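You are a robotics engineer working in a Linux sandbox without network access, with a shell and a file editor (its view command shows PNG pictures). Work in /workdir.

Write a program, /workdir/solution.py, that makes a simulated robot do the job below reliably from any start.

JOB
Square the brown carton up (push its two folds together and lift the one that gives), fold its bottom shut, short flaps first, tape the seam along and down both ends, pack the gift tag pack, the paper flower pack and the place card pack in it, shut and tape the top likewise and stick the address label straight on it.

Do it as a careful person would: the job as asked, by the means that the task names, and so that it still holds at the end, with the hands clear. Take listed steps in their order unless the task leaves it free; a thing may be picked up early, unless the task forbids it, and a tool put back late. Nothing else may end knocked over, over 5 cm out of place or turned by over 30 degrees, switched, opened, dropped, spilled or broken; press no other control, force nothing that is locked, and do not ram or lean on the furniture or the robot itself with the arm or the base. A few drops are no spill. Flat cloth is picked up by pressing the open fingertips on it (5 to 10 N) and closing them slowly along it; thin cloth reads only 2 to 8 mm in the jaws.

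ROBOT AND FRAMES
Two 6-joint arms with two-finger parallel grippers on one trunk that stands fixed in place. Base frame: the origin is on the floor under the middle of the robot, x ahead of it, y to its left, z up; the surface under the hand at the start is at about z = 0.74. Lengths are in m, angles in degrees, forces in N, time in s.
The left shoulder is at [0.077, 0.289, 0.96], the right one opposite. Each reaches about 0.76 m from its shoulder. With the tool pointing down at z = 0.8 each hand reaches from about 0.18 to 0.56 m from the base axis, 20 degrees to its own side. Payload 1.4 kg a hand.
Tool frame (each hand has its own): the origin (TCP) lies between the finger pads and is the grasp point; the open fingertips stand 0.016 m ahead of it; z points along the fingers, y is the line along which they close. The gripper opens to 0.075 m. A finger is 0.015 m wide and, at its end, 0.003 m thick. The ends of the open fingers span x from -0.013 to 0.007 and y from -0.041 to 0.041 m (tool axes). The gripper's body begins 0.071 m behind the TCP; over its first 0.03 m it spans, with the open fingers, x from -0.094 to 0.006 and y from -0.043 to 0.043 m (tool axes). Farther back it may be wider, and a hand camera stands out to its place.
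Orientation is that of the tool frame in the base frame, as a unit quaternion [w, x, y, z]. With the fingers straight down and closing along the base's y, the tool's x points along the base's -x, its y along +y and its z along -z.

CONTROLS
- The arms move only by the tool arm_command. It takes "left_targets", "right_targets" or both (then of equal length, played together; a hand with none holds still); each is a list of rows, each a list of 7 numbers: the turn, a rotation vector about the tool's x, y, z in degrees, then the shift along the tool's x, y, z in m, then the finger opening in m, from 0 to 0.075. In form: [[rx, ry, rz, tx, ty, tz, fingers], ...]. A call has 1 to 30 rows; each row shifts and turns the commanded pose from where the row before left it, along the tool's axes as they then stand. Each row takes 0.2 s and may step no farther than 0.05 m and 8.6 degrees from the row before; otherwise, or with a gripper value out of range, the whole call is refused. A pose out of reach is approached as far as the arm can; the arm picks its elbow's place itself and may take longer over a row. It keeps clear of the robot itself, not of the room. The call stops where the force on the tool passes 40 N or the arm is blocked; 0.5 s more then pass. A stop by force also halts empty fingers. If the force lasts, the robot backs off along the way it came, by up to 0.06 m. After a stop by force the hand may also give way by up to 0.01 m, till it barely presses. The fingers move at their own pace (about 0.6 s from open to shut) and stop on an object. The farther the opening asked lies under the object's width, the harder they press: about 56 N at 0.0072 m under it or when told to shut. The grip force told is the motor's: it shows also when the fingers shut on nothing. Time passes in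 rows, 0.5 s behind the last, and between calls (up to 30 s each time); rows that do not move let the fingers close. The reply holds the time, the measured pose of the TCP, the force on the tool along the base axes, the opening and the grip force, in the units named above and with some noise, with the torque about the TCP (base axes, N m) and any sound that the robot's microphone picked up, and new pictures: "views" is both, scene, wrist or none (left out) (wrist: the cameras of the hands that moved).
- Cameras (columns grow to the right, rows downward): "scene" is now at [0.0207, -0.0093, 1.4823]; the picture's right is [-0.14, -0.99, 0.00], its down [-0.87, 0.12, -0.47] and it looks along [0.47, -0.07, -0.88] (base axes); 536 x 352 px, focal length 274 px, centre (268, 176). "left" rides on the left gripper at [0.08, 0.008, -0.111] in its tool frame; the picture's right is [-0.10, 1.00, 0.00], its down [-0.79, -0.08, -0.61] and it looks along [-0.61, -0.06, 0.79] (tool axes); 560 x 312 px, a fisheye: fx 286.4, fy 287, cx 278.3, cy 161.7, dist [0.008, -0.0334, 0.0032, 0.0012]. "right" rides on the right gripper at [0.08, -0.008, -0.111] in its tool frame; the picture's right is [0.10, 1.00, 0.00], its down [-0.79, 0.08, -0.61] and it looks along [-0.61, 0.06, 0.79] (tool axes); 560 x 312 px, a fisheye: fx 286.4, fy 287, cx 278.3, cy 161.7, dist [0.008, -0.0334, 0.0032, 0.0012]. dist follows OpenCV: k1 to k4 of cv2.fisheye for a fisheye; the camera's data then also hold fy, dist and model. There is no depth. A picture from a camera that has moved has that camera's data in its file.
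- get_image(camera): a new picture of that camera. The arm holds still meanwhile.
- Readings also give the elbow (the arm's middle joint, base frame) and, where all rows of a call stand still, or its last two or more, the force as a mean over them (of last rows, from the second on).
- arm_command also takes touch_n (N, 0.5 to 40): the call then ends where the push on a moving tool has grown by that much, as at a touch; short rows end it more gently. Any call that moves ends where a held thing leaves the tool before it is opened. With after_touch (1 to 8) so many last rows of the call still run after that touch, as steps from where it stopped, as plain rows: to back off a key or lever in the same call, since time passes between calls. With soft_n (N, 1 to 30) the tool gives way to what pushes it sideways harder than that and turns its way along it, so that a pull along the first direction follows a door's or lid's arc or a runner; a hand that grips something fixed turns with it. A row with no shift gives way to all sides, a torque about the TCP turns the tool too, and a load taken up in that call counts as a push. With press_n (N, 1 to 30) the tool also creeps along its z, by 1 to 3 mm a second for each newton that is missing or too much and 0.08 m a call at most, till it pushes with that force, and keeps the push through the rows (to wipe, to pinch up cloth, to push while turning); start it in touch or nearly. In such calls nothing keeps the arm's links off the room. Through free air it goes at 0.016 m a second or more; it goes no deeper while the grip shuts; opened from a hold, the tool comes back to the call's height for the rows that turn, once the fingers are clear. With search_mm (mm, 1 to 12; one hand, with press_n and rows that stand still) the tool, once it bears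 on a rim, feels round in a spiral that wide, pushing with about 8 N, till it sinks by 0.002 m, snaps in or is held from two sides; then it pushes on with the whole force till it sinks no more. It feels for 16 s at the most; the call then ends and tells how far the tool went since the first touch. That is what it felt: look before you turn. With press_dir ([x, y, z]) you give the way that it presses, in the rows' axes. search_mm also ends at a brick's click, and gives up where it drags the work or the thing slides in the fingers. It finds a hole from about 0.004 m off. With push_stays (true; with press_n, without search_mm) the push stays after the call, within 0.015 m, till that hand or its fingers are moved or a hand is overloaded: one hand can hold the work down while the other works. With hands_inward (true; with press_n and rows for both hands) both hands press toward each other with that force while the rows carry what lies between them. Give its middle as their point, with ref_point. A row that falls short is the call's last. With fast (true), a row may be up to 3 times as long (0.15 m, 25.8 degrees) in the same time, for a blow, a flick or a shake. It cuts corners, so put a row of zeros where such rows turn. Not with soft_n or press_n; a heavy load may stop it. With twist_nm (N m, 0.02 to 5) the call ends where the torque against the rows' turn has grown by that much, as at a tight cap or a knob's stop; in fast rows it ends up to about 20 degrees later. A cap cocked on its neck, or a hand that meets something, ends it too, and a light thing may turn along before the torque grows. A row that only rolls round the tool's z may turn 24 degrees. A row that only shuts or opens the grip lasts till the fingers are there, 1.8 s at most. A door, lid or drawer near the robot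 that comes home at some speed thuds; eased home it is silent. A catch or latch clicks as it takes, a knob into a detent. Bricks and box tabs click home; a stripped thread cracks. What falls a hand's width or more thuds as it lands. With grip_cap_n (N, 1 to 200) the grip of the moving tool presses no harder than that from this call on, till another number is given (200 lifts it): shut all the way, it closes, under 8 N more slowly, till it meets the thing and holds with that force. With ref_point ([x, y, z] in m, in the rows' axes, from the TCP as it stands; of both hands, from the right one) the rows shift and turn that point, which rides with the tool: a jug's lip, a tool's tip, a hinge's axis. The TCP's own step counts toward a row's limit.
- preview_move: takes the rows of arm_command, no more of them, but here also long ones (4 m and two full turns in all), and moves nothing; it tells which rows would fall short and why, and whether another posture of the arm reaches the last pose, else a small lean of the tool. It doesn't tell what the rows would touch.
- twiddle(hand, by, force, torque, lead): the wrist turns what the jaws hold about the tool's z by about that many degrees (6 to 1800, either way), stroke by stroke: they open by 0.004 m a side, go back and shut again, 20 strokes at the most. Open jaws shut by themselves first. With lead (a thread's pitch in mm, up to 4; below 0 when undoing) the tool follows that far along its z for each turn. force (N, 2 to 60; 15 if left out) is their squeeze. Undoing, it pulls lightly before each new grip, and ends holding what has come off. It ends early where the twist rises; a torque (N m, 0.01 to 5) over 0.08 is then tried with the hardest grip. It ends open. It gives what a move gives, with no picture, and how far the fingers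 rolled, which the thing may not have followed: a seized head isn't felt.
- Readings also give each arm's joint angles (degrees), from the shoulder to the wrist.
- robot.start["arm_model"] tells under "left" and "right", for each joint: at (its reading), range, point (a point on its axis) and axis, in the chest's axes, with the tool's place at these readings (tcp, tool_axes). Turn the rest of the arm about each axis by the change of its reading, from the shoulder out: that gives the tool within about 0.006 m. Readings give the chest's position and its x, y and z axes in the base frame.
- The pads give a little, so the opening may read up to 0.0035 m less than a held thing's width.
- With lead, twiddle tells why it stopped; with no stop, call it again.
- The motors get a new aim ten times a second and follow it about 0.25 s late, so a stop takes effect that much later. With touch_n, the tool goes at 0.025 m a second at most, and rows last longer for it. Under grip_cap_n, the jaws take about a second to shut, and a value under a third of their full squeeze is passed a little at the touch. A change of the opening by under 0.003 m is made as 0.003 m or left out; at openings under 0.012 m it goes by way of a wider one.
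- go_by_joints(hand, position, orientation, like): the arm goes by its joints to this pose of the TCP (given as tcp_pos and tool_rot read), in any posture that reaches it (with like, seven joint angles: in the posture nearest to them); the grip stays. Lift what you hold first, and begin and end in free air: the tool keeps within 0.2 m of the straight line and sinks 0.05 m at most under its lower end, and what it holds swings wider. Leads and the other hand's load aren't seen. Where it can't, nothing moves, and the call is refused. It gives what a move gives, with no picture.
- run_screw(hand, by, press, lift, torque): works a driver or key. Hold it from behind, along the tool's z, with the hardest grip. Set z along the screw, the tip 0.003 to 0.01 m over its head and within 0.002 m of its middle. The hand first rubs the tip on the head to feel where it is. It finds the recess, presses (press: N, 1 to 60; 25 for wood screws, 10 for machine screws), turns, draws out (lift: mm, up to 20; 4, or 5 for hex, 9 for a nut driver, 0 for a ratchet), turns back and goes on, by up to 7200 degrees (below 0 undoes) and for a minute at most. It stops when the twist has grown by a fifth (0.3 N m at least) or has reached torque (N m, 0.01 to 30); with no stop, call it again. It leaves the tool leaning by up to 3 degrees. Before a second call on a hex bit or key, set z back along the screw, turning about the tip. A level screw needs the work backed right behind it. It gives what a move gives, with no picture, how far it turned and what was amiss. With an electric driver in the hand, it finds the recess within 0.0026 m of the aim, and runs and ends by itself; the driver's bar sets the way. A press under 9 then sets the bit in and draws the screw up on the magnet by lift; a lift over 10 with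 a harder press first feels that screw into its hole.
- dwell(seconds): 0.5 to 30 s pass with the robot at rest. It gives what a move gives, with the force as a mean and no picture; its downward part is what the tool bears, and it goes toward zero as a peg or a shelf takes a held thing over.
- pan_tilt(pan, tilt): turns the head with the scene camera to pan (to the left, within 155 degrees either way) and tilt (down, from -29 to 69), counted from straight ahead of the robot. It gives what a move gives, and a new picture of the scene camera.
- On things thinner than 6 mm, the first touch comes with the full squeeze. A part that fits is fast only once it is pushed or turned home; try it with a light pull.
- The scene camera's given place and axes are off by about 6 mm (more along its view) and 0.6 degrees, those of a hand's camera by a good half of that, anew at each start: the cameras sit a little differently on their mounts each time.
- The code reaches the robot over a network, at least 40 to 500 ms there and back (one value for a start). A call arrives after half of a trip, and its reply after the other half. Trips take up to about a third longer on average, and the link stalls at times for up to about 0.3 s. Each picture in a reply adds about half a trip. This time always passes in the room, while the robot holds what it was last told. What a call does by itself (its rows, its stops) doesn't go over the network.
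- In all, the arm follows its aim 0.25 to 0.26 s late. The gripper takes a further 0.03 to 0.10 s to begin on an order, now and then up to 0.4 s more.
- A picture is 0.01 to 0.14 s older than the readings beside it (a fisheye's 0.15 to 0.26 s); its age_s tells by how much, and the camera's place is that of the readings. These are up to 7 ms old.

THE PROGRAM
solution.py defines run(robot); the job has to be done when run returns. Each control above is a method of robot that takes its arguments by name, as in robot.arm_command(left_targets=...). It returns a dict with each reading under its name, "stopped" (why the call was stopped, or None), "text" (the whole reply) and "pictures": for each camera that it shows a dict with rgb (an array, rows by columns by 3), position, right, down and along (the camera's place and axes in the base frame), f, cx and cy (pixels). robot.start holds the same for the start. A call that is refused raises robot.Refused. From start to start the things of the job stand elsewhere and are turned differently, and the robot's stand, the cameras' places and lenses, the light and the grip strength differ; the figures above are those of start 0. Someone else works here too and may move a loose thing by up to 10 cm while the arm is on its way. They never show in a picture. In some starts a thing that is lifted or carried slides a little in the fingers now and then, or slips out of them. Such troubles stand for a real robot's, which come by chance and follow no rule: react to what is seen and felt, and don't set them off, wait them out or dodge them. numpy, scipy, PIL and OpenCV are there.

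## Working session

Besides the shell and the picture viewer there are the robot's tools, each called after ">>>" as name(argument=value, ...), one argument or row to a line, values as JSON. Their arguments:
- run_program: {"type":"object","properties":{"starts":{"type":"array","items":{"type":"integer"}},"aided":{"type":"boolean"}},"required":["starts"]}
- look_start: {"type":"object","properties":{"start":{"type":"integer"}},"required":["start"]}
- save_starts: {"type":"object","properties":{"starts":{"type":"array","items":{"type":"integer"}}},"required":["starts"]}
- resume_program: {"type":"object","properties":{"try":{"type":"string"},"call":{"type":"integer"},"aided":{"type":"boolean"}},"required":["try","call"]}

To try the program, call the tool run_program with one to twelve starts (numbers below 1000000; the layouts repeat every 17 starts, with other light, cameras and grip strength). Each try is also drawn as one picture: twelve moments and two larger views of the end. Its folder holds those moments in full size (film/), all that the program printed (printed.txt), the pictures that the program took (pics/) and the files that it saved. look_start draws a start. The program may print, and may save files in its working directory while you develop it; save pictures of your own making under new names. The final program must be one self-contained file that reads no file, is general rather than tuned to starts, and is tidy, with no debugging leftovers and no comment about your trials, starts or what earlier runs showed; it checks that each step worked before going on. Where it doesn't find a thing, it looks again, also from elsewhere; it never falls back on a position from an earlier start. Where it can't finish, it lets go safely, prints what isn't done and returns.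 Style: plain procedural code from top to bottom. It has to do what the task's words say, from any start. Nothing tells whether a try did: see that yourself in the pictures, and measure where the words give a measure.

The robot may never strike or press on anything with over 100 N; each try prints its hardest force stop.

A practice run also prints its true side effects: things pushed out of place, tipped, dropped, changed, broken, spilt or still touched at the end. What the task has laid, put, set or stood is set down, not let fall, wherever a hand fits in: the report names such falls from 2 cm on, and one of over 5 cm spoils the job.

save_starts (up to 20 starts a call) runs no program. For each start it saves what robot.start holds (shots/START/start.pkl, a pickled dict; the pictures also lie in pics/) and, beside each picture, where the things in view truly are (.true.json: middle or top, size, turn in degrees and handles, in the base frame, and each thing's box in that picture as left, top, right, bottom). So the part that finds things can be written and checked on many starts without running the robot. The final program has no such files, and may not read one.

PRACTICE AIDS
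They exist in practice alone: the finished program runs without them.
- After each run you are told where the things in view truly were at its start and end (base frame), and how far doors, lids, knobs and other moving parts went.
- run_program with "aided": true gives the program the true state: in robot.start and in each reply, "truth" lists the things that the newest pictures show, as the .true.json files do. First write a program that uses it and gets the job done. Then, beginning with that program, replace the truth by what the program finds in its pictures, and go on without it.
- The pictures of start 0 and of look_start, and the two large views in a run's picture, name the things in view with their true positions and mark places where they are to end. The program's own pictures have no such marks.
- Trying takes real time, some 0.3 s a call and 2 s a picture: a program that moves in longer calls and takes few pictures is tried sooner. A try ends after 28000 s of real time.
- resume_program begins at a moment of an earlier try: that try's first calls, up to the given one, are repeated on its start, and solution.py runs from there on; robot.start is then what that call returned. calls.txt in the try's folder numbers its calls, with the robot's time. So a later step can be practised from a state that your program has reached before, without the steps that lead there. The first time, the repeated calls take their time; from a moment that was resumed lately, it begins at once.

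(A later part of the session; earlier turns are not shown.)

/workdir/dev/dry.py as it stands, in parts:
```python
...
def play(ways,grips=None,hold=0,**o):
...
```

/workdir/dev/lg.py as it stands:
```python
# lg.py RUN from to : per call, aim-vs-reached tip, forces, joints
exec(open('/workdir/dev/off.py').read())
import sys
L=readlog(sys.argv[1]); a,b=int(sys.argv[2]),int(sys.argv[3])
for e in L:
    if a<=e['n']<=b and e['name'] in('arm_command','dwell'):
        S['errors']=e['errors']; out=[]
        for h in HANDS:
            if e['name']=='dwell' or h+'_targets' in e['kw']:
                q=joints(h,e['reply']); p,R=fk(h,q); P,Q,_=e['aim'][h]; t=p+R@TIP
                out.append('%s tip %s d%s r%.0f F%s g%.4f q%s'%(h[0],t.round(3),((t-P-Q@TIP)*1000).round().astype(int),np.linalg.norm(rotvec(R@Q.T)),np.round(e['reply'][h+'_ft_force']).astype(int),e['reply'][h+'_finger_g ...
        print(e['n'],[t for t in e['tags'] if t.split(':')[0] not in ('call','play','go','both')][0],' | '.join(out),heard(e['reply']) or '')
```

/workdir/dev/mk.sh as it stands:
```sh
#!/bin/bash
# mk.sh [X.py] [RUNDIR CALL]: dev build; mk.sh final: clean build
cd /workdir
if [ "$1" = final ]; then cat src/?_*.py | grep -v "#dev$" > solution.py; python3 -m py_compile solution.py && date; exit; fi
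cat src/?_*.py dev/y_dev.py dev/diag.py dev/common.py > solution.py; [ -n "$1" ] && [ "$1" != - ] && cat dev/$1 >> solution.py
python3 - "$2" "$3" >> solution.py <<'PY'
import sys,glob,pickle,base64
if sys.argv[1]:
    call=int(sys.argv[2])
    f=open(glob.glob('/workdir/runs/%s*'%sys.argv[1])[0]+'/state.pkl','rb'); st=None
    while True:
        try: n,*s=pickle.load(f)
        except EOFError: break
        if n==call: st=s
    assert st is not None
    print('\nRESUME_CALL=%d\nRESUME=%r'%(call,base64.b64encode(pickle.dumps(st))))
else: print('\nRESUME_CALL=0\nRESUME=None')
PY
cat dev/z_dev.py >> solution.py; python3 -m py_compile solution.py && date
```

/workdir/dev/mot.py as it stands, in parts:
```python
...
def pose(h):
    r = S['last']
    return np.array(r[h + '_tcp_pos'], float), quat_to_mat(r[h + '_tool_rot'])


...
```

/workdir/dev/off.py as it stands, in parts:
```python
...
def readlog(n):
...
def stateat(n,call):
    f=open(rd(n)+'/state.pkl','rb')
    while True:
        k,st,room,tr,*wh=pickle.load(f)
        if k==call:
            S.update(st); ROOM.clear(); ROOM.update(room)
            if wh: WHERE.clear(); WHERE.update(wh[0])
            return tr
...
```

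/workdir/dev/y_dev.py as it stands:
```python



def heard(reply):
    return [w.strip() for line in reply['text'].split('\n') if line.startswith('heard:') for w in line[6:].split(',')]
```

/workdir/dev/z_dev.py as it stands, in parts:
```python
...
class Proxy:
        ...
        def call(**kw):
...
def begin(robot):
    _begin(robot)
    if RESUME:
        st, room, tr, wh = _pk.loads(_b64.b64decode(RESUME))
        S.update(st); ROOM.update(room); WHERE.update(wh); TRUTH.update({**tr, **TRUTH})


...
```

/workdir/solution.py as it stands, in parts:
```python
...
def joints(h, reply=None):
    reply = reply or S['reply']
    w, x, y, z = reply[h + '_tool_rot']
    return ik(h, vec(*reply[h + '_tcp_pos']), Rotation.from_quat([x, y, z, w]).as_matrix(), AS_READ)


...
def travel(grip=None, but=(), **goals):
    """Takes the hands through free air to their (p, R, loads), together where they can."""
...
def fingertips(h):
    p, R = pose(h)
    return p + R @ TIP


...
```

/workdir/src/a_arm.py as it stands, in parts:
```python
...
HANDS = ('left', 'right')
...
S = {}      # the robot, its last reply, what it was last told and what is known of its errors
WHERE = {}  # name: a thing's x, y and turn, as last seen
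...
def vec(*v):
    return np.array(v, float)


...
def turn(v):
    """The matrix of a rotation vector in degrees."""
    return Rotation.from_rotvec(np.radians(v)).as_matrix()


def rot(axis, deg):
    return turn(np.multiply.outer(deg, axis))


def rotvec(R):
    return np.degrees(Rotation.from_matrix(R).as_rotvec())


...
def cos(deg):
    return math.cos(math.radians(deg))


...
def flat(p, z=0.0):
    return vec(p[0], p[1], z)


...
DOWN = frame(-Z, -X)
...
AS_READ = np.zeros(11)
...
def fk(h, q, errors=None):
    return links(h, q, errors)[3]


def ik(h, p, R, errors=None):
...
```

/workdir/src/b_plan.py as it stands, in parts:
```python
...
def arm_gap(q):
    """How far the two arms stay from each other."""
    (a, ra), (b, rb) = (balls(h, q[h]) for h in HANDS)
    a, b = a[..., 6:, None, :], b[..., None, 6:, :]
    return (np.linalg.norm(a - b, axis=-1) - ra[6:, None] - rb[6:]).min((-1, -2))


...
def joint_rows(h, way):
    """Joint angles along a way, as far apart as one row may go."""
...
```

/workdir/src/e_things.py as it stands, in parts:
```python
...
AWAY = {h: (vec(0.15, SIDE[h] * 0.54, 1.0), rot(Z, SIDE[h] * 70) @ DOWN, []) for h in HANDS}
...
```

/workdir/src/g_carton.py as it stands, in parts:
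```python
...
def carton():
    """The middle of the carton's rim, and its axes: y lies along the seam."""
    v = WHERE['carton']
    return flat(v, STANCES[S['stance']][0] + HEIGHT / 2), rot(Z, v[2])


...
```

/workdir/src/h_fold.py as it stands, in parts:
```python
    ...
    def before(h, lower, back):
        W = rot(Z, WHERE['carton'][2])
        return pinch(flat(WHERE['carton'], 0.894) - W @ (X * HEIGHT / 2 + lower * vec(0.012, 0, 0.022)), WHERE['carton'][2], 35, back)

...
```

```bash
cd /workdir && cat src/e_things.py src/f_survey.py | sed '/^def reach_over/,$d'
```

```text
# ---------------------------------------------------------------- the things

PACKS = {'gift tag pack': ('pink', vec(0.092, 0.056, 0.024)),
         'paper flower pack': ('green', vec(0.08, 0.056, 0.034)),
         'place card pack': ('blue', vec(0.096, 0.054, 0.03))}
GUN_HEIGHT = 0.769
HANDLE, ROLL = vec(-0.195, 0.033, -0.007), vec(-0.108, 0.0575, 0)
GUN_PARTS = [('navy', block(vec(-0.235, 0.033, 0), vec(0.12, 0.024, 0.032))), ('orange', disc(ROLL, 0.055, 0.05)),
             ('navy', disc(ROLL + Z * 0.025, 0.037, 0.002)), (None, disc(NOTHING, 0.0125, 0.05))]
SHAPES = {name: [(colour, block(Z * (TABLE + size[2] / 2), size)), (None, block(Z * (TABLE + size[2]), size * (0.84, 0.76, 0.01)))]
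          for name, (colour, size) in PACKS.items()}
SHAPES['feeder'] = [('black', block(vec(0, 0, 0.777), vec(0.118, 0.12, 0.074))), ('white', block(vec(-0.033, 0, 0.815), vec(0.1, 0.064, 0.0005)))]
SHAPES['gun'] = [(colour, corners + Z * GUN_HEIGHT) for colour, corners in GUN_PARTS]
SHAPES['standing gun'] = [(colour, (corners - ROLL) @ (rot(Y, -21) @ rot(X, -90)).T + Z * (TABLE + 0.055)) for colour, corners in GUN_PARTS]
SHAPES['flat carton'] = [('brown', block(vec(0, y, z), vec(*size), rot(X, slope))) for y, z, size, slope in (
    (0.075, 0.742, (0.243, 0.214, 0.003), 0), (0.075, 0.742, (0.091, 0.222, 0.004), 0), (0.11, 0.7475, (0.237, 0.146, 0.003), -2),
    (0.11, 0.7475, (0.091, 0.152, 0.004), -2), (-0.11, 0.7465, (0.237, 0.146, 0.003), 0), (-0.075, 0.7505, (0.243, 0.214, 0.003), 0),
    (-0.075, 0.7495, (0.091, 0.222, 0.006), 0))]
USUAL_AREA = {'flat carton': (0.42, -0.2, 0), 'gun': (0.55, -0.45, 0), 'feeder': (0.5, 0.05, 0), **dict.fromkeys(PACKS, (0.38, 0.05, 0))}
LOAD_BALLS = {'label': [(0, 0, z, 0.035) for z in (0.035, 0.075)], **dict.fromkeys(PACKS, [(x, 0, 0.012, 0.028) for x in (-0.025, 0, 0.025)])}
AWAY = {h: (vec(0.15, SIDE[h] * 0.54, 1.0), rot(Z, SIDE[h] * 70) @ DOWN, []) for h in HANDS}


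def placed(parts, v, up=0.0):
    return [(colour, corners @ rot(Z, v[2]).T + flat(v, up)) for colour, corners in parts]


def model_of(name, up=0.0):
    return lambda v: placed(SHAPES[name], v, up)


def note(name, v, parts=None):
    """Keeps where a thing is, and the room that it takes."""
    WHERE[name] = np.array(v, float)
    W = rot(Z, v[2])
    ROOM[name] = [(flat(v) + W @ (c.min(0) + c.max(0)) / 2, W, np.ptp(c, axis=0) / 2) for _, c in parts or SHAPES[name]]


def sight(model, pic, guess, reach, turns):
    """Where a picture shows a model near a guess, and how surely; 0 if it does not show it."""
    v, match = search(pic, model, vec(*guess), reach, turns)
    if np.linalg.norm(v[:2] - guess[:2]) > 0.04:
        v, match = search(pic, model, v, 0.03, (-12, -6, 0, 6, 12))
    v, share = fit([pic], model, v, (0.01, 0.01, 6), (5, 4, 3, 3))
    S['seen'] = ('thing', round(float(match), 2), round(share, 2))  #dev
    return v, (match + share) * (match >= 0.2 and share >= 0.15)


def locate(name, pic, guess, reach, turns):
    """Finds a thing near a guess and notes it. Tells whether it was there."""
    v, sure = sight(model_of(name), pic, guess, reach, turns)
    if sure:
        note(name, v)
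    return sure > 0


def every_turn(name):
    return {'flat carton': np.arange(-90, 90, 7.5), **dict.fromkeys(PACKS, np.arange(-90, 90, 15))}.get(name, np.arange(-180, 180, 15))


def survey(pic):
    """Finds the things on the table."""
    for name, middle in USUAL_AREA.items():
        locate(name, pic, middle, 0.35, every_turn(name))


# ---------------------------------------------------------------- getting to know the room and the robot's errors

CAMERA = vec(0.08, 0, -0.111)
HEAD = (-15, 60)


def viewpoints(h, target, near, far, lean=55):
    """Sets of joint angles, clear of everything, from which the hand's camera has the target in view."""
    azimuth, tilt, distance, roll = np.random.default_rng(0).uniform((0, 0, near, 0), (360, lean, far, 360), (4000, 4)).T
    sights = rot(Z, azimuth) @ rot(Y, tilt) @ rot(Z, roll) @ DOWN
    tools = sights @ rot(Y, 22)
    q = [ik(h, p, R) for p, R in zip(target - sights[:, :, 2] * distance[:, None] - tools @ CAMERA, tools)]
    q = np.array([angles for angles in q if leeway(angles) > 6] + [JOINT_LOW])
    q = q[:-1][((room_gap(h, q) > 0.05) & (arm_gap({h: q, OTHER[h]: joints(OTHER[h])}) > 0.07))[:-1]]
    if len(q) == 0:
        raise Trouble('no place for the hand to look from')
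    return q


def varied(q, start, count):
    """Some of these postures, as unlike each other as can be, in an order that makes short ways."""
    weights, chosen, order = (1.5, 1.5, 1, 1, 1, 0.6), [q[0]], [start]
    while len(chosen) < min(count, len(q)):
        chosen.append(q[np.linalg.norm((q[:, None] - np.array(chosen)) * weights, axis=2).min(1).argmax()])
    while chosen:
        order.append(chosen.pop(int(np.argmin([np.linalg.norm(order[-1] - angles) for angles in chosen]))))
    return order[1:]


def look_from(h, goal):
    travel(grip=0.075, **{h: goal})
    fingers(h, 0.075, hold=0)
    return look(h)


def look_round(h, target, count):
    """Pictures of a target with the hand's camera, from several sides."""
    for q in varied(viewpoints(h, target, 0.3, 0.42), joints(h), count):
        yield look_from(h, (*fk(h, q), []))


def look_along(h, target, way):
    """A near picture of a target with the hand's camera, taken about in that direction."""
    views = viewpoints(h, target, 0.2, 0.28, 70)
    p, R = fk(h, views)
    sights = target - p - R @ CAMERA
    best = np.argmax(sights @ way / np.linalg.norm(sights, axis=1) - 0.002 * np.linalg.norm(views - joints(h), axis=1))
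    return look_from(h, (p[best], R[best], []))


def turn_head(pan, tilt):
    return develop('scene', call('pan_tilt', pan=pan, tilt=tilt))


def carton_edges(pic, guess, least):
    """Points on the flat carton's outline, in its own frame, with the normals and pixels of their edges in the picture."""
    def model(v):
        return placed([(colour, (c - Z * TABLE) @ turn(vec(*v[4:], 0)).T + Z * (TABLE + v[3])) for colour, c in SHAPES['flat carton']], v)
    v, _ = search(pic, model, np.r_[guess, 0, 0, 0], 0.07, (-12, -8, -4, 0, 4, 8, 12))
    v, share = fit([pic], model, v, (0.02, 0.02, 4, 0.025, 5, 5), (24, 16, 12, 8, 5, 3, 3))
    weights, normals, pixels, _ = outline(pic, model(v), 3)
    good = np.abs(misses(pic, model(v), (weights, normals, pixels))) < (1.5 if share > least else 0)
    return weights[good] @ np.vstack([c for _, c in SHAPES['flat carton']]), normals[good], pixels[good]


def solve_errors(pics):
    """The errors of the arms and of the cameras' mounts that make all pictures of the flat carton agree.

    Where the hands begin, their readings are taken to be right within a few millimetres."""
    first = {h: joints(h, S['robot'].start) for h in HANDS}
    usual = np.r_[[0, 0.8, 0, 0, 0, 0, 0, 0, 0, 0, -0.8] * 2, np.zeros(18), WHERE['flat carton']]
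    spread = np.r_[[0.5, 0.6, 0.6, 2.5, 1.3, 3.5, 14, 7, 6, 0.35, 0.6] * 2, [0.25, 0.25, 0.15, 2.2, 2.2, 2.2] * 2,
                   0.45, 0.45, 0.2, 2.5, 2.5, 4, 0.03, 0.03, 3]

    def unpack(x):
        x = usual + x * spread
        return dict(zip(HANDS, x[:22].reshape(2, 11))), dict(zip(HANDS + ('scene',), x[22:40].reshape(3, 6))), x[40:]

    def corrected(errors, mount):
        return [{**pic, **camera_pose(pic, errors, mount[pic['camera']])} for pic in pics]

    def residuals(x):
        errors, mount, v = unpack(x)
        return np.concatenate([(fk(h, first[h], errors[h])[0] - fk(h, first[h], AS_READ)[0]) / (0.0025, 0.0035, 0.003) for h in HANDS]
                              + [((project(pic, points @ rot(Z, v[2]).T + flat(v)) - pixels) * normals).sum(1)
                                 for pic, (points, normals, pixels) in zip(corrected(errors, mount), edges)])
    x = np.zeros(len(spread))
    for least in (0.55, 0.45, 0.45):
        errors, mount, v = unpack(x)
        edges = [carton_edges(pic, v, least) for pic in corrected(errors, mount)]
        for scale in (30, 10, 3, 2, 2):
            r = residuals(x)
            J = np.column_stack([residuals(x + d) - r for d in np.eye(len(x)) * 0.01]) * 100
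            w = np.r_[np.ones(6), 0.015 / (1 + (r[6:] / scale) ** 2)]
            x -= np.linalg.solve(J.T @ (J * w[:, None]) + np.eye(len(x)), J.T @ (w * r) + x)
        used = [pic['camera'] for pic, e in zip(pics, edges) if len(e[0]) > 40]
        if len(used) == len(pics):
            break
    S['seen'] = ('calibration', used.count('left'), used.count('right'), round(float(np.median(np.abs(r))), 2))  #dev
    if min(used.count(h) for h in HANDS) < 3 or 'scene' not in used or np.median(np.abs(r)) > 1.3:
        raise Trouble('the pictures of the carton do not agree')
    S['errors'], S['mount'], v = unpack(x)
    note('flat carton', v)
    aim_as_told()


def note_surroundings():
    """The leaflet, other things and a wall stand behind and beside the work; the hands keep out of there."""
    far, edge = max(0.58, WHERE['flat carton'][0] + 0.21), WHERE['feeder'][1] - 0.08
    ROOM['beyond'] = [(vec(far + 0.14, edge - 0.3, 0.835), rot(Y, 23), vec(0.09, 0.3, 0.19)),
                      (vec(WHERE['feeder'][0] + 0.35, 0.3, TABLE), np.eye(3), vec(0.2, 0.3, 0.09)),
                      (vec(0.4, min(-0.77, WHERE['gun'][1] - 0.3) - 0.1, 1), np.eye(3), vec(1, 0.1, 1))]


def look_over():
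    """Looks the table over, from several head poses if need be."""
    WHERE.clear()
    ROOM.clear()
    ROOM['beyond'] = [(vec(0.45, 0, TABLE), np.eye(3), vec(0.3, 0.7, 0.08)), (vec(0.4, -0.87, 1), np.eye(3), vec(1, 0.1, 1))]
    travel(**AWAY)
    locate('flat carton', turn_head(*HEAD), USUAL_AREA['flat carton'], 0.35, every_turn('flat carton'))
    S['colours'].clear()
    survey(develop('scene', S['reply']))
    for head in ((5, 66), (-35, 56), (-15, 48)):
        if len(WHERE) < len(USUAL_AREA):
            survey(turn_head(*head))
            survey(turn_head(*HEAD))
    for name in ('flat carton', 'gun', 'feeder'):
        if name not in WHERE:
            raise Trouble('the %s is not found' % name)
    note_surroundings()


def calibrate():
    """Finds the things, then learns from pictures of the flat carton how far the arms and cameras are off."""
    look_over()
    before, pics = WHERE['flat carton'], []
    for h in HANDS:
        pics += look_round(h, flat(before, TABLE), 6 + 2 * S['attempt'])
        travel(**{h: AWAY[h]})
    pics.append(look('scene'))
    if not locate('flat carton', pics[-1], before, 0.12, (-8, 0, 8)) or np.any(np.abs(WHERE['flat carton'] - before) > (0.004, 0.004, 1.5)):
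        raise Trouble('the flat carton has moved')
    solve_errors(pics)
    survey(develop('scene', S['reply']))


def find_again(name, hands=HANDS):
    """Takes the hands out of the way and looks for a thing all over the table: with the head, then with their cameras."""
    guess = WHERE.get(name, USUAL_AREA[name])
    travel(**{h: AWAY[h] for h in hands})
    if locate(name, look('scene'), guess, 0.35, every_turn(name)):
        return
    found = any(locate(name, turn_head(*head), guess, 0.35, every_turn(name)) for head in ((-40, 56), (10, 64)))
    turn_head(*HEAD)
    for h in hands:
        found = found or any(locate(name, pic, guess, 0.25, every_turn(name)) for pic in look_round(h, flat(guess, TABLE), 4))
        travel(**{h: AWAY[h]})
    if not found:
        raise Trouble('the %s is not found' % name)


def find_packs():
    for name in PACKS:
        if name not in WHERE:
            find_again(name)
    S['table edge'] = min(WHERE['flat carton'][0] - 0.12, *(WHERE[name][0] - 0.035 for name in PACKS))
```

View /workdir/runs/086_start12/film.png

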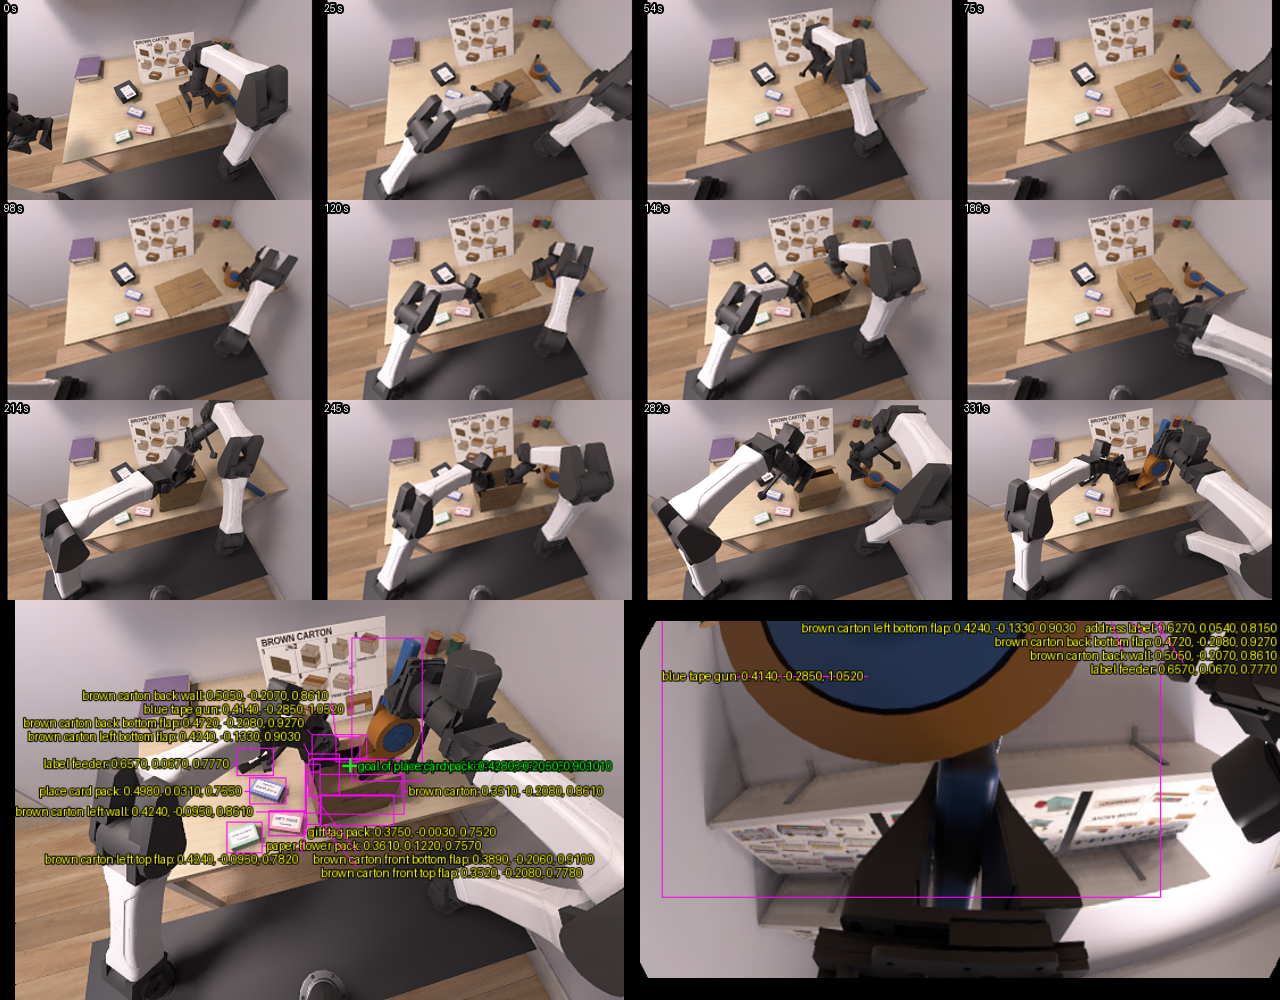

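```bash
cd /workdir && python3 dev/lg.py 086_start12 114 135 | cut -c1-250; cat > /tmp/h1.py <<'EOF'
exec(open('/workdir/dev/off.py').read())
import sys
for d in sys.argv[1:]:
    L=readlog(d)
    for i,e in enumerate(L):
        t=[x for x in e['tags'] if x.split(':')[0] not in ('call','play','go')]
        if e['name']=='arm_command' and t[0].startswith('lay_strip') and 'left_targets' in e['kw'] and 'right_targets' not in e['kw'] and abs(e['kw']['left_targets'][-1][6]-0.052)<1e-6:
            tr=stateat(d,e['n']-1); S['reply']=e['reply']; rim,W=carton()
            c=tr['brown carton']; a=[t['now'] if 'back' not in n else 180 - t['now'] for n, t in tr.items() if n.endswith('wall')]
            m = flat(c['centre']) + rot(Z, c['yaw']) @ vec(0.076 * cos(a[0]), 0.077 if c['centre'][2] > 0.83 else -0.077, 0)
            print(d[4:],e['n'],'tip',((fingertips('left')-rim)@W*1000).round(),'F',e['reply']['left_ft_force'],'flaps',WHERE['carton'][4:6].round(),'cart err',((rim-m)[:2]*1000).round(),'roll',rotvec(pose('left')[1]@(W @ rot(X, -48) @ rot(Z, -90) @ DOWN).T).round(),'err',S['errors']['left'][3:6].round(1))
EOF
python3 /tmp/h1.py 086_start12 086_start2 086_start14 086_start9 086_start10 086_start1
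```

```text
115 fold_long_flaps:1281 l tip [ 0.496 -0.174  0.968] d[-3 -2 -2] r1 F[ 3 -1 12] g0.0000 q[42 61 20] | r tip [ 0.354 -0.241  0.97 ] d[ 6 -2  0] r2 F[-4  0  9] g0.0000 q[  6 107  64] 
116 fold_long_flaps:1282 l tip [ 0.449 -0.168  0.907] d[ 0  3 -3] r1 F[ 0  0 11] g0.0000 q[37 85  2] | r tip [ 0.393 -0.242  0.909] d[-4 -2 -1] r1 F[-1 -1  9] g0.0000 q[ 19 105  53] 
117 fold_long_flaps:1283 l tip [ 0.449 -0.168  0.906] d[ 0  3 -4] r1 F[0 1 9] g0.0000 q[37 85  2] | r tip [ 0.393 -0.242  0.908] d[-5 -2 -2] r1 F[-1 -1  8] g0.0000 q[ 19 105  53] 
118 fold_long_flaps:1286 l tip [ 0.471 -0.171  0.992] d[ 0  1 -1] r0 F[-2  4 -1] g0.0000 q[37 65 20] | r tip [ 0.375 -0.239  0.995] d[0 0 3] r1 F[-1  2 -2] g0.0000 q[11 96 71] 
119 travel:402 l tip [ 0.351 -0.079  1.016] d[-120   92   23] r32 F[ 0 -1  0] g0.0751 q[26 62 60] | r tip [ 0.35  -0.332  1.018] d[-26 -92  25] r70 F[ 2 -1  2] g0.0751 q[-8 98 74] 
123 travel:402 l tip [ 0.426 -0.13   0.986] d[ 75 -50 -31] r32 F[-4  3 -2] g0.0521 q[37 59 43] 
125 lay_strip:1482 l tip [ 0.424 -0.127  0.905] d[-4  3 -5] r1 F[ 2 -2 14] g0.0521 q[38 75 27] 
126 travel:402 r tip [ 0.454 -0.626  0.877] d[ 103 -295 -139] r149 F[ 5 -5  0] g0.0751 q[48 54 68] 
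127 fingers:370 r tip [ 0.453 -0.626  0.876] d[1 1 0] r0 F[ 3 -2  0] g0.0751 q[48 54 68] 
129 take_gun:1371 r tip [ 0.378 -0.678  0.749] d[ 0 -1  3] r0 F[-3  5  1] g0.0599 q[55 72 43] 
130 fingers:370 r tip [ 0.378 -0.677  0.748] d[0 0 2] r0 F[-3  3  0] g0.0219 q[55 72 43] 
131 take_gun:1378 r tip [ 0.379 -0.676  0.786] d[1 2 0] r1 F[-2  2 -5] g0.0219 q[51 70 50] 
132 swing_gun:1341 r tip [ 0.467 -0.473  1.154] d[ 1 -1  1] r0 F[ 0  0 -4] g0.0219 q[-18 123 -24] 
133 roll:1475 r tip [ 0.453 -0.274  1.131] d[ -4  -2 -16] r4 F[ 1  0 -3] g0.0219 q[-39 134 -11] 
134 clear_hands:1904 r tip [ 0.451 -0.274  1.119] d[ -2   0 -12] r3 F[-1  0 -1] g0.0219 q[-39 134  -8] 
135 clear_hands:1904 r tip [ 0.449 -0.273  1.114] d[-2  1 -6] r1 F[-1  0 -1] g0.0219 q[-39 135  -7] 
start12 125 tip [-4. 73. -2.] F [1.9, -1.6, 14.5] flaps [52. 53.] cart err [2. 7.] roll [1. 1. 0.] err [ 2.   0.4 -2.5]
start2 132 tip [-2. 75. -1.] F [2.1, -0.8, 14.2] flaps [52. 52.] cart err [1. 1.] roll [1. 1. 0.] err [ 0.7 -1.2  1.5]
start2 165 tip [-2. 77. -2.] F [-0.2, -0.1, 14.1] flaps [52. 54.] cart err [ 1. -0.] roll [2. 1. 0.] err [ 0.7 -1.2  1.5]
start2 208 tip [-3. 75. -2.] F [-0.2, 0.7, 13.8] flaps [53. 55.] cart err [0. 1.] roll [1. 1. 0.] err [ 0.7 -1.2  1.5]
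start2 256 tip [-2. 80. -2.] F [0.1, -0.3, 13.3] flaps [92. 88.] cart err [1. 2.] roll [2. 1. 1.] err [ 0.7 -1.2  1.5]
start2 456 tip [-2. 76. -1.] F [0.3, 0.8, 12.2] flaps [53. 53.] cart err [2. 2.] roll [2. 1. 1.] err [ 0.7 -1.2  1.5]
start2 529 tip [-1. 76. -2.] F [-1.2, 1.5, 14.7] flaps [89. 92.] cart err [2. 1.] roll [2. 1. 1.] err [ 0.7 -1.2  1.5]
start14 131 tip [-4. 76. -0.] F [-0.5, 0.1, 13.9] flaps [51. 53.] cart err [2. 4.] roll [1. 1. 0.] err [ 1.4  1.5 -3.1]
start14 179 tip [-3. 81. -1.] F [0.0, 0.2, 16.4] flaps [88. 89.] cart err [1. 4.] roll [2. 1. 1.] err [ 1.4  1.5 -3.1]
start14 330 tip [-3. 75. -0.] F [-2.2, 2.4, 13.0] flaps [52. 52.] cart err [3. 4.] roll [ 1.  1. -0.] err [ 1.4  1.5 -3.1]
start14 378 tip [-5. 81. -1.] F [0.5, -0.7, 15.9] flaps [88. 90.] cart err [4. 2.] roll [2. 2. 0.] err [ 1.4  1.5 -3.1]
start9 133 tip [ 1. 72.  1.] F [-0.5, -0.4, 15.6] flaps [52. 53.] cart err [4. 0.] roll [ 0. -0.  0.] err [ 0.6 -0.4  5.5]
start9 181 tip [-2. 82. -0.] F [-3.6, 8.5, 21.0] flaps [90. 91.] cart err [3. 1.] roll [3. 1. 1.] err [ 0.6 -0.4  5.5]
start9 337 tip [-1. 72.  0.] F [-2.5, 1.5, 15.4] flaps [53. 52.] cart err [ 4. -3.] roll [0. 0. 0.] err [ 0.6 -0.4  5.5]
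start9 385 tip [-2. 72.  0.] F [0.9, -0.4, 15.2] flaps [91. 88.] cart err [ 5. -3.] roll [ 0.  0. -0.] err [ 0.6 -0.4  5.5]
start10 131 tip [-2. 74. -1.] F [1.7, -2.3, 13.9] flaps [53. 52.] cart err [-1.  0.] roll [1. 1. 0.] err [ 2.6 -0.3  0.8]
start10 183 tip [-3. 85. -2.] F [-2.8, 7.6, 21.4] flaps [91. 92.] cart err [-3.  3.] roll [4. 1. 1.] err [ 2.6 -0.3  0.8]
start10 360 tip [-6. 74. -2.] F [-1.4, 1.7, 13.4] flaps [52. 54.] cart err [-0.  0.] roll [ 1.  1. -0.] err [ 2.6 -0.3  0.8]
start10 413 tip [-8. 77. -1.] F [-0.1, 0.6, 15.8] flaps [90. 91.] cart err [-0. -0.] roll [ 1.  1. -0.] err [ 2.6 -0.3  0.8]
start1 148 tip [ 4. 72.  1.] F [-2.0, 0.2, 16.5] flaps [52. 52.] cart err [ 4. -0.] roll [ 0. -0.  0.] err [-5.3  0.  -0.3]
start1 196 tip [ 3. 73.  1.] F [-0.2, 0.8, 17.4] flaps [88. 87.] cart err [ 2. -1.] roll [ 0. -0.  1.] err [-5.3  0.  -0.3]
start1 358 tip [ 3. 72.  1.] F [-0.5, -0.6, 15.9] flaps [53. 50.] cart err [ 5. -1.] roll [ 0. -0.  1.] err [-5.3  0.  -0.3]
start1 415 tip [ 2. 71.  1.] F [-0.7, -0.2, 17.5] flaps [86. 90.] cart err [ 5. -3.] roll [-0. -0.  0.] err [-5.3  0.  -0.3]
```

```bash
cd /workdir && cat > /tmp/h2.py <<'EOF'
exec(open('/workdir/dev/off.py').read())
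for d,ns in (('086_start12',(132,133,134,135,140)),('086_start14',(138,139))):
  L=readlog(d)
  for e in L:
    if e['n'] in ns:
        stateat(d,e['n']-1); before=S['told']['right']; r=e['reply']; S['reply']=r
        p,R=fk('right',before,AS_READ); qs=[]
        for row in e['kw'].get('right_targets',[]):
            p=p+R@vec(*row[3:6]); R=R@turn(vec(*row[:3])); qs.append(ik('right',p,R,AS_READ))
        print(e['n'],r['t'],'rows',len(qs),'before',before.round(),'last',qs[-1].round() if qs else '','\n   meas',joints('right').round(1),r['right_joint angles'],'elbow',r['right_elbow'],'F',r['right_ft_force'],r['right_ft_torque'],'left F',r['left_ft_force'],fingertips('left').round(3), 'armgap %.3f'%arm_gap({h:joints(h) for h in HANDS}))
        if e['n']==133: print(np.array(qs).round())
EOF
python3 /tmp/h2.py; python3 dev/v.py 086_start12 1 1.6 f-1
```

```text
132 307.3 rows 20 before [-59.  51.  70.  50.  90.  96.] last [-45. -18. 123. -28.  44.   7.] 
   meas [-45.  -18.  122.8 -24.3  44.5   7.9] [-45.0, -18.0, 0.0, 122.8, -24.4, 44.6, 7.9] elbow [0.016, -0.2563, 1.2111] F [0.1, 0.4, -4.1] [0.12, -0.02, -0.1] left F [0.0, -0.8, 14.3] [ 0.423 -0.128  0.905] armgap 0.307
133 310.2 rows 7 before [-45. -18. 123. -28.  44.   7.] last [  4. -40. 134. -20.  94.   8.] 
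   meas [  4.4 -39.4 134.4 -10.5  94.5   7.9] [4.3, -39.3, 0.0, 134.4, -10.6, 94.4, 8.0] elbow [-0.0869, -0.311, 1.164] F [0.6, -0.1, -3.2] [0.02, -0.1, 0.02] left F [0.6, -0.7, 4.7] [ 0.429 -0.14   0.918] armgap 0.120
[[-40. -23. 126. -27.  49.   7.]
 [-35. -28. 129. -25.  54.   7.]
 [-29. -32. 131. -23.  60.   8.]
 [-22. -35. 132. -22.  68.   8.]
 [-14. -38. 133. -21.  76.   8.]
 [ -5. -39. 134. -20.  84.   8.]
 [  4. -40. 134. -20.  94.   8.]]
134 313.2 rows 8 before [  4. -39. 134. -11.  95.   8.] last [  4. -39. 134. -11.  95.   8.] 
   meas [  4.5 -39.2 134.4  -8.2  94.6   8.4] [4.4, -39.2, 0.0, 134.5, -8.3, 94.4, 8.5] elbow [-0.0859, -0.3112, 1.1649] F [-1.1, 0.2, -0.9] [0.14, 0.04, -0.01] left F [-0.6, 0.4, 2.3] [ 0.432 -0.145  0.925] armgap 0.119
135 316.1 rows 8 before [  4. -39. 134.  -8.  95.   8.] last [  4. -39. 134.  -8.  95.   8.] 
   meas [  4.4 -39.2 134.5  -7.1  94.4   9.3] [4.4, -39.2, 0.0, 134.5, -7.1, 94.4, 9.3] elbow [-0.0859, -0.3112, 1.1649] F [-1.0, 0.3, -1.0] [0.18, 0.02, 0.02] left F [0.1, 0.4, 0.8] [ 0.435 -0.148  0.928] armgap 0.120
140 330.9 rows 8 before [  5. -39. 135.  -5.  95.  13.] last [  5. -39. 135.  -5.  95.  13.] 
   meas [  4.5 -39.2 134.5  -4.8  94.4  13.8] [4.5, -39.2, 0.0, 134.5, -4.9, 94.4, 13.8] elbow [-0.0859, -0.3112, 1.1649] F [1.0, -0.5, -1.8] [0.21, 0.0, 0.02] left F [0.8, -0.3, -0.1] [ 0.44  -0.152  0.933] armgap 0.115
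138 325.1 rows 20 before [-52.  51.  71.  59.  89.  96.] last [-37. -12. 120. -20.  52.   5.] 
   meas [-37.6 -11.1 119.2 -16.3  52.4   5. ] [-37.6, -11.0, 0.0, 119.1, -16.2, 52.4, 5.0] elbow [0.036, -0.2809, 1.219] F [2.2, -2.4, -5.0] [0.0, -0.06, -0.01] left F [-0.1, -0.2, 14.9] [ 0.438 -0.127  0.907] armgap 0.312
139 327.4 rows 7 before [-37. -12. 120. -20.  52.   5.] last [  5. -26. 131. -18.  95.   6.] 
   meas [  4.6 -25.7 131.4 -14.1  94.2   6.1] [4.6, -25.7, 0.0, 131.4, -14.2, 94.1, 6.1] elbow [-0.0342, -0.3069, 1.1981] F [1.2, -0.8, -1.5] [0.07, -0.05, 0.04] left F [-0.3, 0.2, 14.2] [ 0.438 -0.127  0.907] armgap 0.123
/workdir/runs/086_start12 40 (1024, 640)
```

View /workdir/pics/a.png

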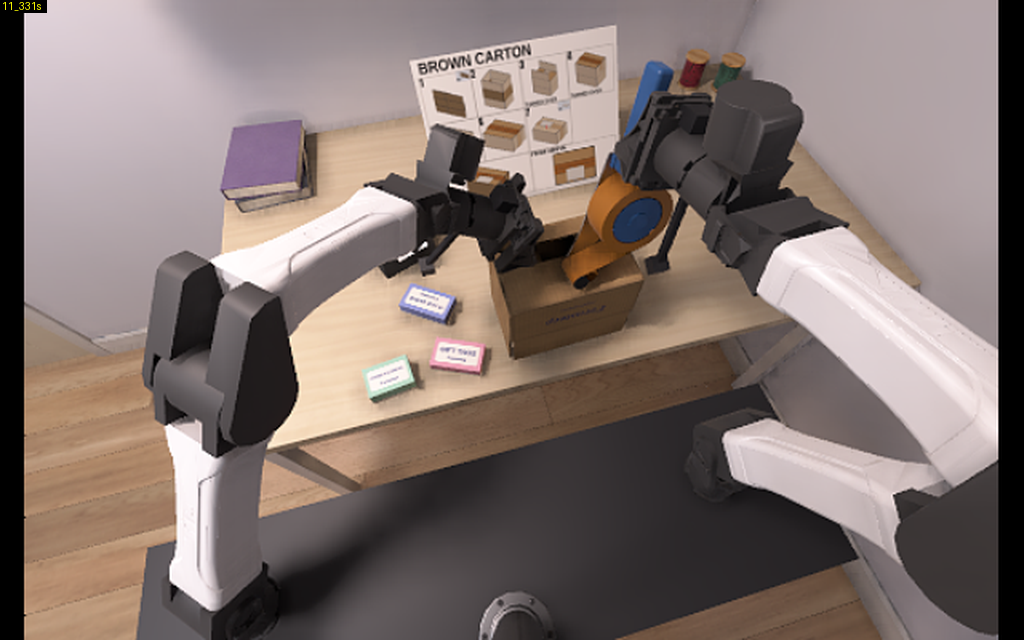

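```bash
cd /workdir && cat > /tmp/h3.py <<'EOF'
exec(open('/workdir/dev/off.py').read())
L=readlog('086_start12')
for e in L:
    if e['n'] in (133,140): print(e['reply']['text'][:900],'\n')
import sys
for d in sorted(glob.glob('runs/0*_start*')):
    if not os.path.exists(d+'/log.pkl'): continue
    try: L=readlog(os.path.basename(d))
    except Exception: continue
    m=min((e['reply'][h+'_elbow'][0],h,e['n'],e['reply'][h+'_elbow'],e['reply']['stopped']) for e in L for h in HANDS if h+'_elbow' in e['reply']) if L else None
    b=[(e['n'],e['reply']['stopped'][:32],e['reply']['right_elbow'],e['reply']['left_elbow']) for e in L if e['name']=='arm_command' and e['reply'].get('stopped') and 'blocked' in e['reply']['stopped']]
    if m and (m[0]<-0.06 or b): print(os.path.basename(d),m[1:4],b[:1])
EOF
python3 /tmp/h3.py 2>&1 | cut -c1-330
```

```text
t: 310.2
left_tcp_pos: [0.4213, -0.132, 0.9397]
left_tool_rot: [0.326, 0.615, 0.649, -0.308]
left_ft_force: [0.6, -0.7, 4.7]
left_ft_torque: [-0.07, -0.04, 0.0]
left_finger_gap: 0.0521
left_gripper_force: 0.7
left_joint angles: [42.5, 37.6, 0.0, 75.5, 23.0, 56.0, -30.4]
left_elbow: [0.194, 0.1779, 1.1689]
right_tcp_pos: [0.4048, -0.2806, 1.1824]
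right_tool_rot: [0.738, 0.05, 0.67, 0.053]
right_ft_force: [0.6, -0.1, -3.2]
right_ft_torque: [0.02, -0.1, 0.02]
right_finger_gap: 0.0219
right_gripper_force: 50.9
right_joint angles: [4.3, -39.3, 0.0, 134.4, -10.6, 94.4, 8.0]
right_elbow: [-0.0869, -0.311, 1.164]
right joints allow a turn about the tool's z of: [100.0, -120.0]
chest position: [-0.0001, 0.0001, 0.96]
chest axes: [[1.0, 0.0, 0.0], [0.0, 1.0, 0.0], [0.0, 0.0, 1.0]]
head pan, tilt: [-15.0, 60.0]
stops so far: 1
stopped in row 7 (right hand): the arm was blocked; the commanded pose i 

t: 330.9
left_tcp_pos: [0.4317, -0.1426, 0.9544]
left_tool_rot: [0.364, 0.615, 0.627, -0.31]
left_ft_force: [0.8, -0.3, -0.1]
left_mean force: [0.17, -0.14, 0.36]
left_ft_torque: [0.04, 0.01, -0.04]
left_finger_gap: 0.0521
left_gripper_force: 0.0
left_joint angles: [42.4, 37.4, 0.0, 75.4, 18.4, 55.5, -30.3]
left_elbow: [0.193, 0.1779, 1.1699]
right_tcp_pos: [0.4021, -0.2756, 1.157]
right_tool_rot: [0.699, 0.085, 0.705, 0.085]
right_ft_force: [1.0, -0.5, -1.8]
right_mean force: [0.13, -0.17, -0.14]
right_ft_torque: [0.21, 0.0, 0.02]
right_finger_gap: 0.0219
right_gripper_force: 50.9
right_joint angles: [4.5, -39.2, 0.0, 134.5, -4.9, 94.4, 13.8]
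right_elbow: [-0.0859, -0.3112, 1.1649]
right joints allow a turn about the tool's z of: [100.0, -130.0]
chest position: [-0.0001, 0.0001, 0.96]
chest axes: [[1.0, 0.0, 0.0], [0.0, 1.0, 0.0], [0.0, 0.0, 1.0]]
head pan, tilt: [-15.0, 60.0]
stops so  

063_start34 ('right', 32, [-0.119, -0.3208, 1.132]) []
065_start0 ('right', 34, [-0.074, -0.3431, 1.17]) []
065_start3 ('right', 26, [-0.085, -0.3209, 1.1651]) []
066_start0 ('right', 34, [-0.0741, -0.343, 1.1701]) []
066_start10 ('right', 34, [-0.035, -0.253, 1.1919]) [(65, 'stopped in row 2 (left hand): th', [0.2509, -0.4148, 1.1289], [0.221, 0.1, 1.0769])]
066_start3 ('right', 25, [-0.084, -0.3212, 1.1661]) []
070_start0 ('right', 34, [-0.074, -0.3441, 1.169]) []
070_start3 ('right', 34, [-0.085, -0.32, 1.1651]) []
071_start3 ('right', 146, [-0.064, -0.283, 1.1801]) []
073_start3 ('right', 226, [0.0531, -0.2991, 1.2231]) [(294, 'stopped in row 19 (left hand): t', [0.1613, -0.054, 1.0561], [0.0809, 0.299, 1.2238])]
076_start0 ('right', 333, [-0.0782, -0.309, 1.1711]) []
076_start10 ('right', 85, [-0.0839, -0.391, 1.1432]) []
077_start0 ('right', 34, [-0.074, -0.3429, 1.17]) []
077_start36 ('right', 25, [-0.0792, -0.386, 1.1499]) []
077_start38 ('right', 25, [-0.0739, -0.2701, 1.172]) []
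077_start39 ('right', 38, [-0.1101, -0.3218, 1.142]) []
077_start40 ('right', 80, [-0.084, -0.288, 1.1662]) []
078_start23 ('right', 49, [-0.081, -0.293, 1.1691]) []
078_start40 ('right', 49, [-0.0841, -0.2872, 1.1668]) []
079_start0 ('right', 35, [-0.0742, -0.343, 1.1701]) []
079_start3 ('right', 26, [-0.0831, -0.32, 1.1659]) []
079_start6 ('right', 31, [-0.0841, -0.2908, 1.167]) []
082_start20 ('right', 356, [-0.063, -0.3089, 1.1819]) []
082_start23 ('right', 31, [-0.0651, -0.3121, 1.1809]) []
084_start23 ('right', 31, [-0.0632, -0.312, 1.1812]) []
084_start8 ('right', 407, [-0.066, -0.3131, 1.18]) []
086_start10 ('right', 89, [-0.0809, -0.3948, 1.143]) []
086_start12 ('right', 82, [-0.087, -0.4509, 1.088]) [(133, 'stopped in row 7 (right hand): t', [-0.0869, -0.311, 1.164], [0.194, 0.1779, 1.1689])]
086_start2 ('right', 464, [-0.0688, -0.314, 1.177]) []
086_start32 ('right', 377, [-0.071, -0.309, 1.1768]) []
086_start5 ('right', 221, [-0.0791, -0.335, 1.168]) []
```

```bash
cd /workdir && cat > dev/x6.py <<'EOF'

def run(robot):
    begin(robot)
    travel(**AWAY)
    for pan, tilt in ((-150, 25), (-100, 30), (150, 25)):
        call('pan_tilt', pan=pan, tilt=tilt)
    call('pan_tilt', pan=-125, tilt=40)
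    h = 'right'
    q = vec(4, -15, 128, -18, 94, 8)
    play({h: joint_rows(h, np.linspace(S['told'][h], q, 30))[1:]})
    try:
        for q2 in range(-20, -62, -3):
            play({h: joint_rows(h, np.linspace(S['told'][h], vec(4, q2, 134 + 0.3 * (-q2 - 39), -18, 94, 8), 5))[1:]})
        print('free', S['reply']['right_elbow'])
    except Trouble as t:
        print(q2, t, S['reply']['right_elbow'])
    call('get_image', camera='scene')
EOF
dev/mk.sh x6.py
```

```text
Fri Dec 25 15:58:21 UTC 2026
```

>>> run_program(
  starts=[12],
  aided=true,
)

```text
start 12: the program ran to its end; ended at 29 s after 14 calls; force stops 0; side effects: none; picture: runs/087_start12/film.png
truly, at the start (base frame, m): brown carton middle [0.435, -0.229, 0.742], turned -81.0 degrees; gift tag pack middle [0.375, -0.003, 0.752], turned -114.0 degrees; brown carton inside top [0.396, -0.235, 0.818], turned -81.0 degrees; paper flower pack middle [0.361, 0.122, 0.757], turned -82.0 degrees; place card pack middle [0.498, 0.031, 0.755], turned 55.0 degrees; address label middle [0.627, 0.054, 0.815], turned -67.0 degrees; brown carton left bottom flap middle [0.351, -0.207, 0.748], turned to 0.0 degrees (shut 90.0, open 0.0); brown carton front bottom flap middle [0.352, -0.242, 0.742], turned to 0.0 degrees (shut 90.0, open 0.0); brown carton left wall middle [0.43, -0.194, 0.748], turned to 2.0 degrees (shut 90.0, open 0.0); brown carton back bottom flap middle [0.376, -0.39, 0.751], turned to 0.0 degrees (shut 90.0, open 0.0); brown carton back wall middle [0.459, -0.377, 0.751], turned to 178.0 degrees (shut 90.0, open 0.0); brown carton left top flap middle [0.509, -0.182, 0.748], turned to 0.0 degrees (shut 90.0, open 0.0); brown carton front top flap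 middle [0.518, -0.216, 0.742], turned to 0.0 degrees (shut 90.0, open 0.0); brown carton back top flap middle [0.542, -0.364, 0.751], turned to 0.0 degrees (shut 90.0, open 0.0); blue tape gun middle [0.494, -0.563, 0.769], turned 7.0 degrees
truly, at the end (base frame, m): brown carton middle [0.435, -0.229, 0.742], turned -81.0 degrees; gift tag pack middle [0.375, -0.003, 0.752], turned -114.0 degrees; brown carton inside top [0.396, -0.235, 0.818], turned -81.0 degrees; paper flower pack middle [0.361, 0.122, 0.757], turned -82.0 degrees; place card pack middle [0.498, 0.031, 0.755], turned 55.0 degrees; address label middle [0.627, 0.054, 0.815], turned -67.0 degrees; brown carton back wall middle [0.459, -0.377, 0.751], turned to 178.0 degrees (shut 90.0, open 0.0); brown carton left wall middle [0.43, -0.194, 0.748], turned to 2.0 degrees (shut 90.0, open 0.0); brown carton left top flap middle [0.509, -0.182, 0.748], turned to 0.0 degrees (shut 90.0, open 0.0); brown carton back top flap middle [0.542, -0.364, 0.751], turned to 0.0 degrees (shut 90.0, open 0.0); brown carton front top flap middle [0.518, -0.216, 0.742], turned to 0.0 degrees (shut 90.0, open 0.0); brown carton left bottom flap middle [0.351, -0.207, 0.748], turned to 0.0 degrees (shut 90.0, open 0.0); brown carton back bottom flap middle [0.376, -0.39, 0.751], turned to 0.0 degrees (shut 90.0, open 0.0); brown carton front bottom flap middle [0.352, -0.242, 0.742], turned to 0.0 degrees (shut 90.0, open 0.0)
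truly, parts that move: brown carton left bottom flap turns from 90 (shut) to 0 (open) degrees: 0 at the start, 0 to 0 on the way, 0 at the end; brown carton front bottom flap turns from 90 (shut) to 0 (open) degrees: 0 at the start, 0 to 0 on the way, 0 at the end; brown carton left wall turns from 90 (shut) to 0 (open) degrees: 2 at the start, 2 to 2 on the way, 2 at the end; brown carton back bottom flap turns from 90 (shut) to 0 (open) degrees: 0 at the start, 0 to 0 on the way, 0 at the end; brown carton back wall turns from 90 (shut) to 0 (open) degrees: 178 at the start, 178 to 178 on the way, 178 at the end; brown carton left top flap turns from 90 (shut) to 0 (open) degrees: 0 at the start, 0 to 0 on the way, 0 at the end; brown carton front top flap turns from 90 (shut) to 0 (open) degrees: 0 at the start, 0 to 0 on the way, 0 at the end; brown carton back top flap turns from 90 (shut) to 0 (open) degrees: 0 at the start, 0 to 0 on the way, 0 at the end
-38 stopped in row 1 (right hand): the arm was blocked; the commanded pose is now the measured one [-0.0811, -0.3102, 1.1689]
```

```bash
cd /workdir && python3 dev/v.py 087_start12 2 1.1 0:4
```

```text
/workdir/runs/087_start12 5 (1178, 774)
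```

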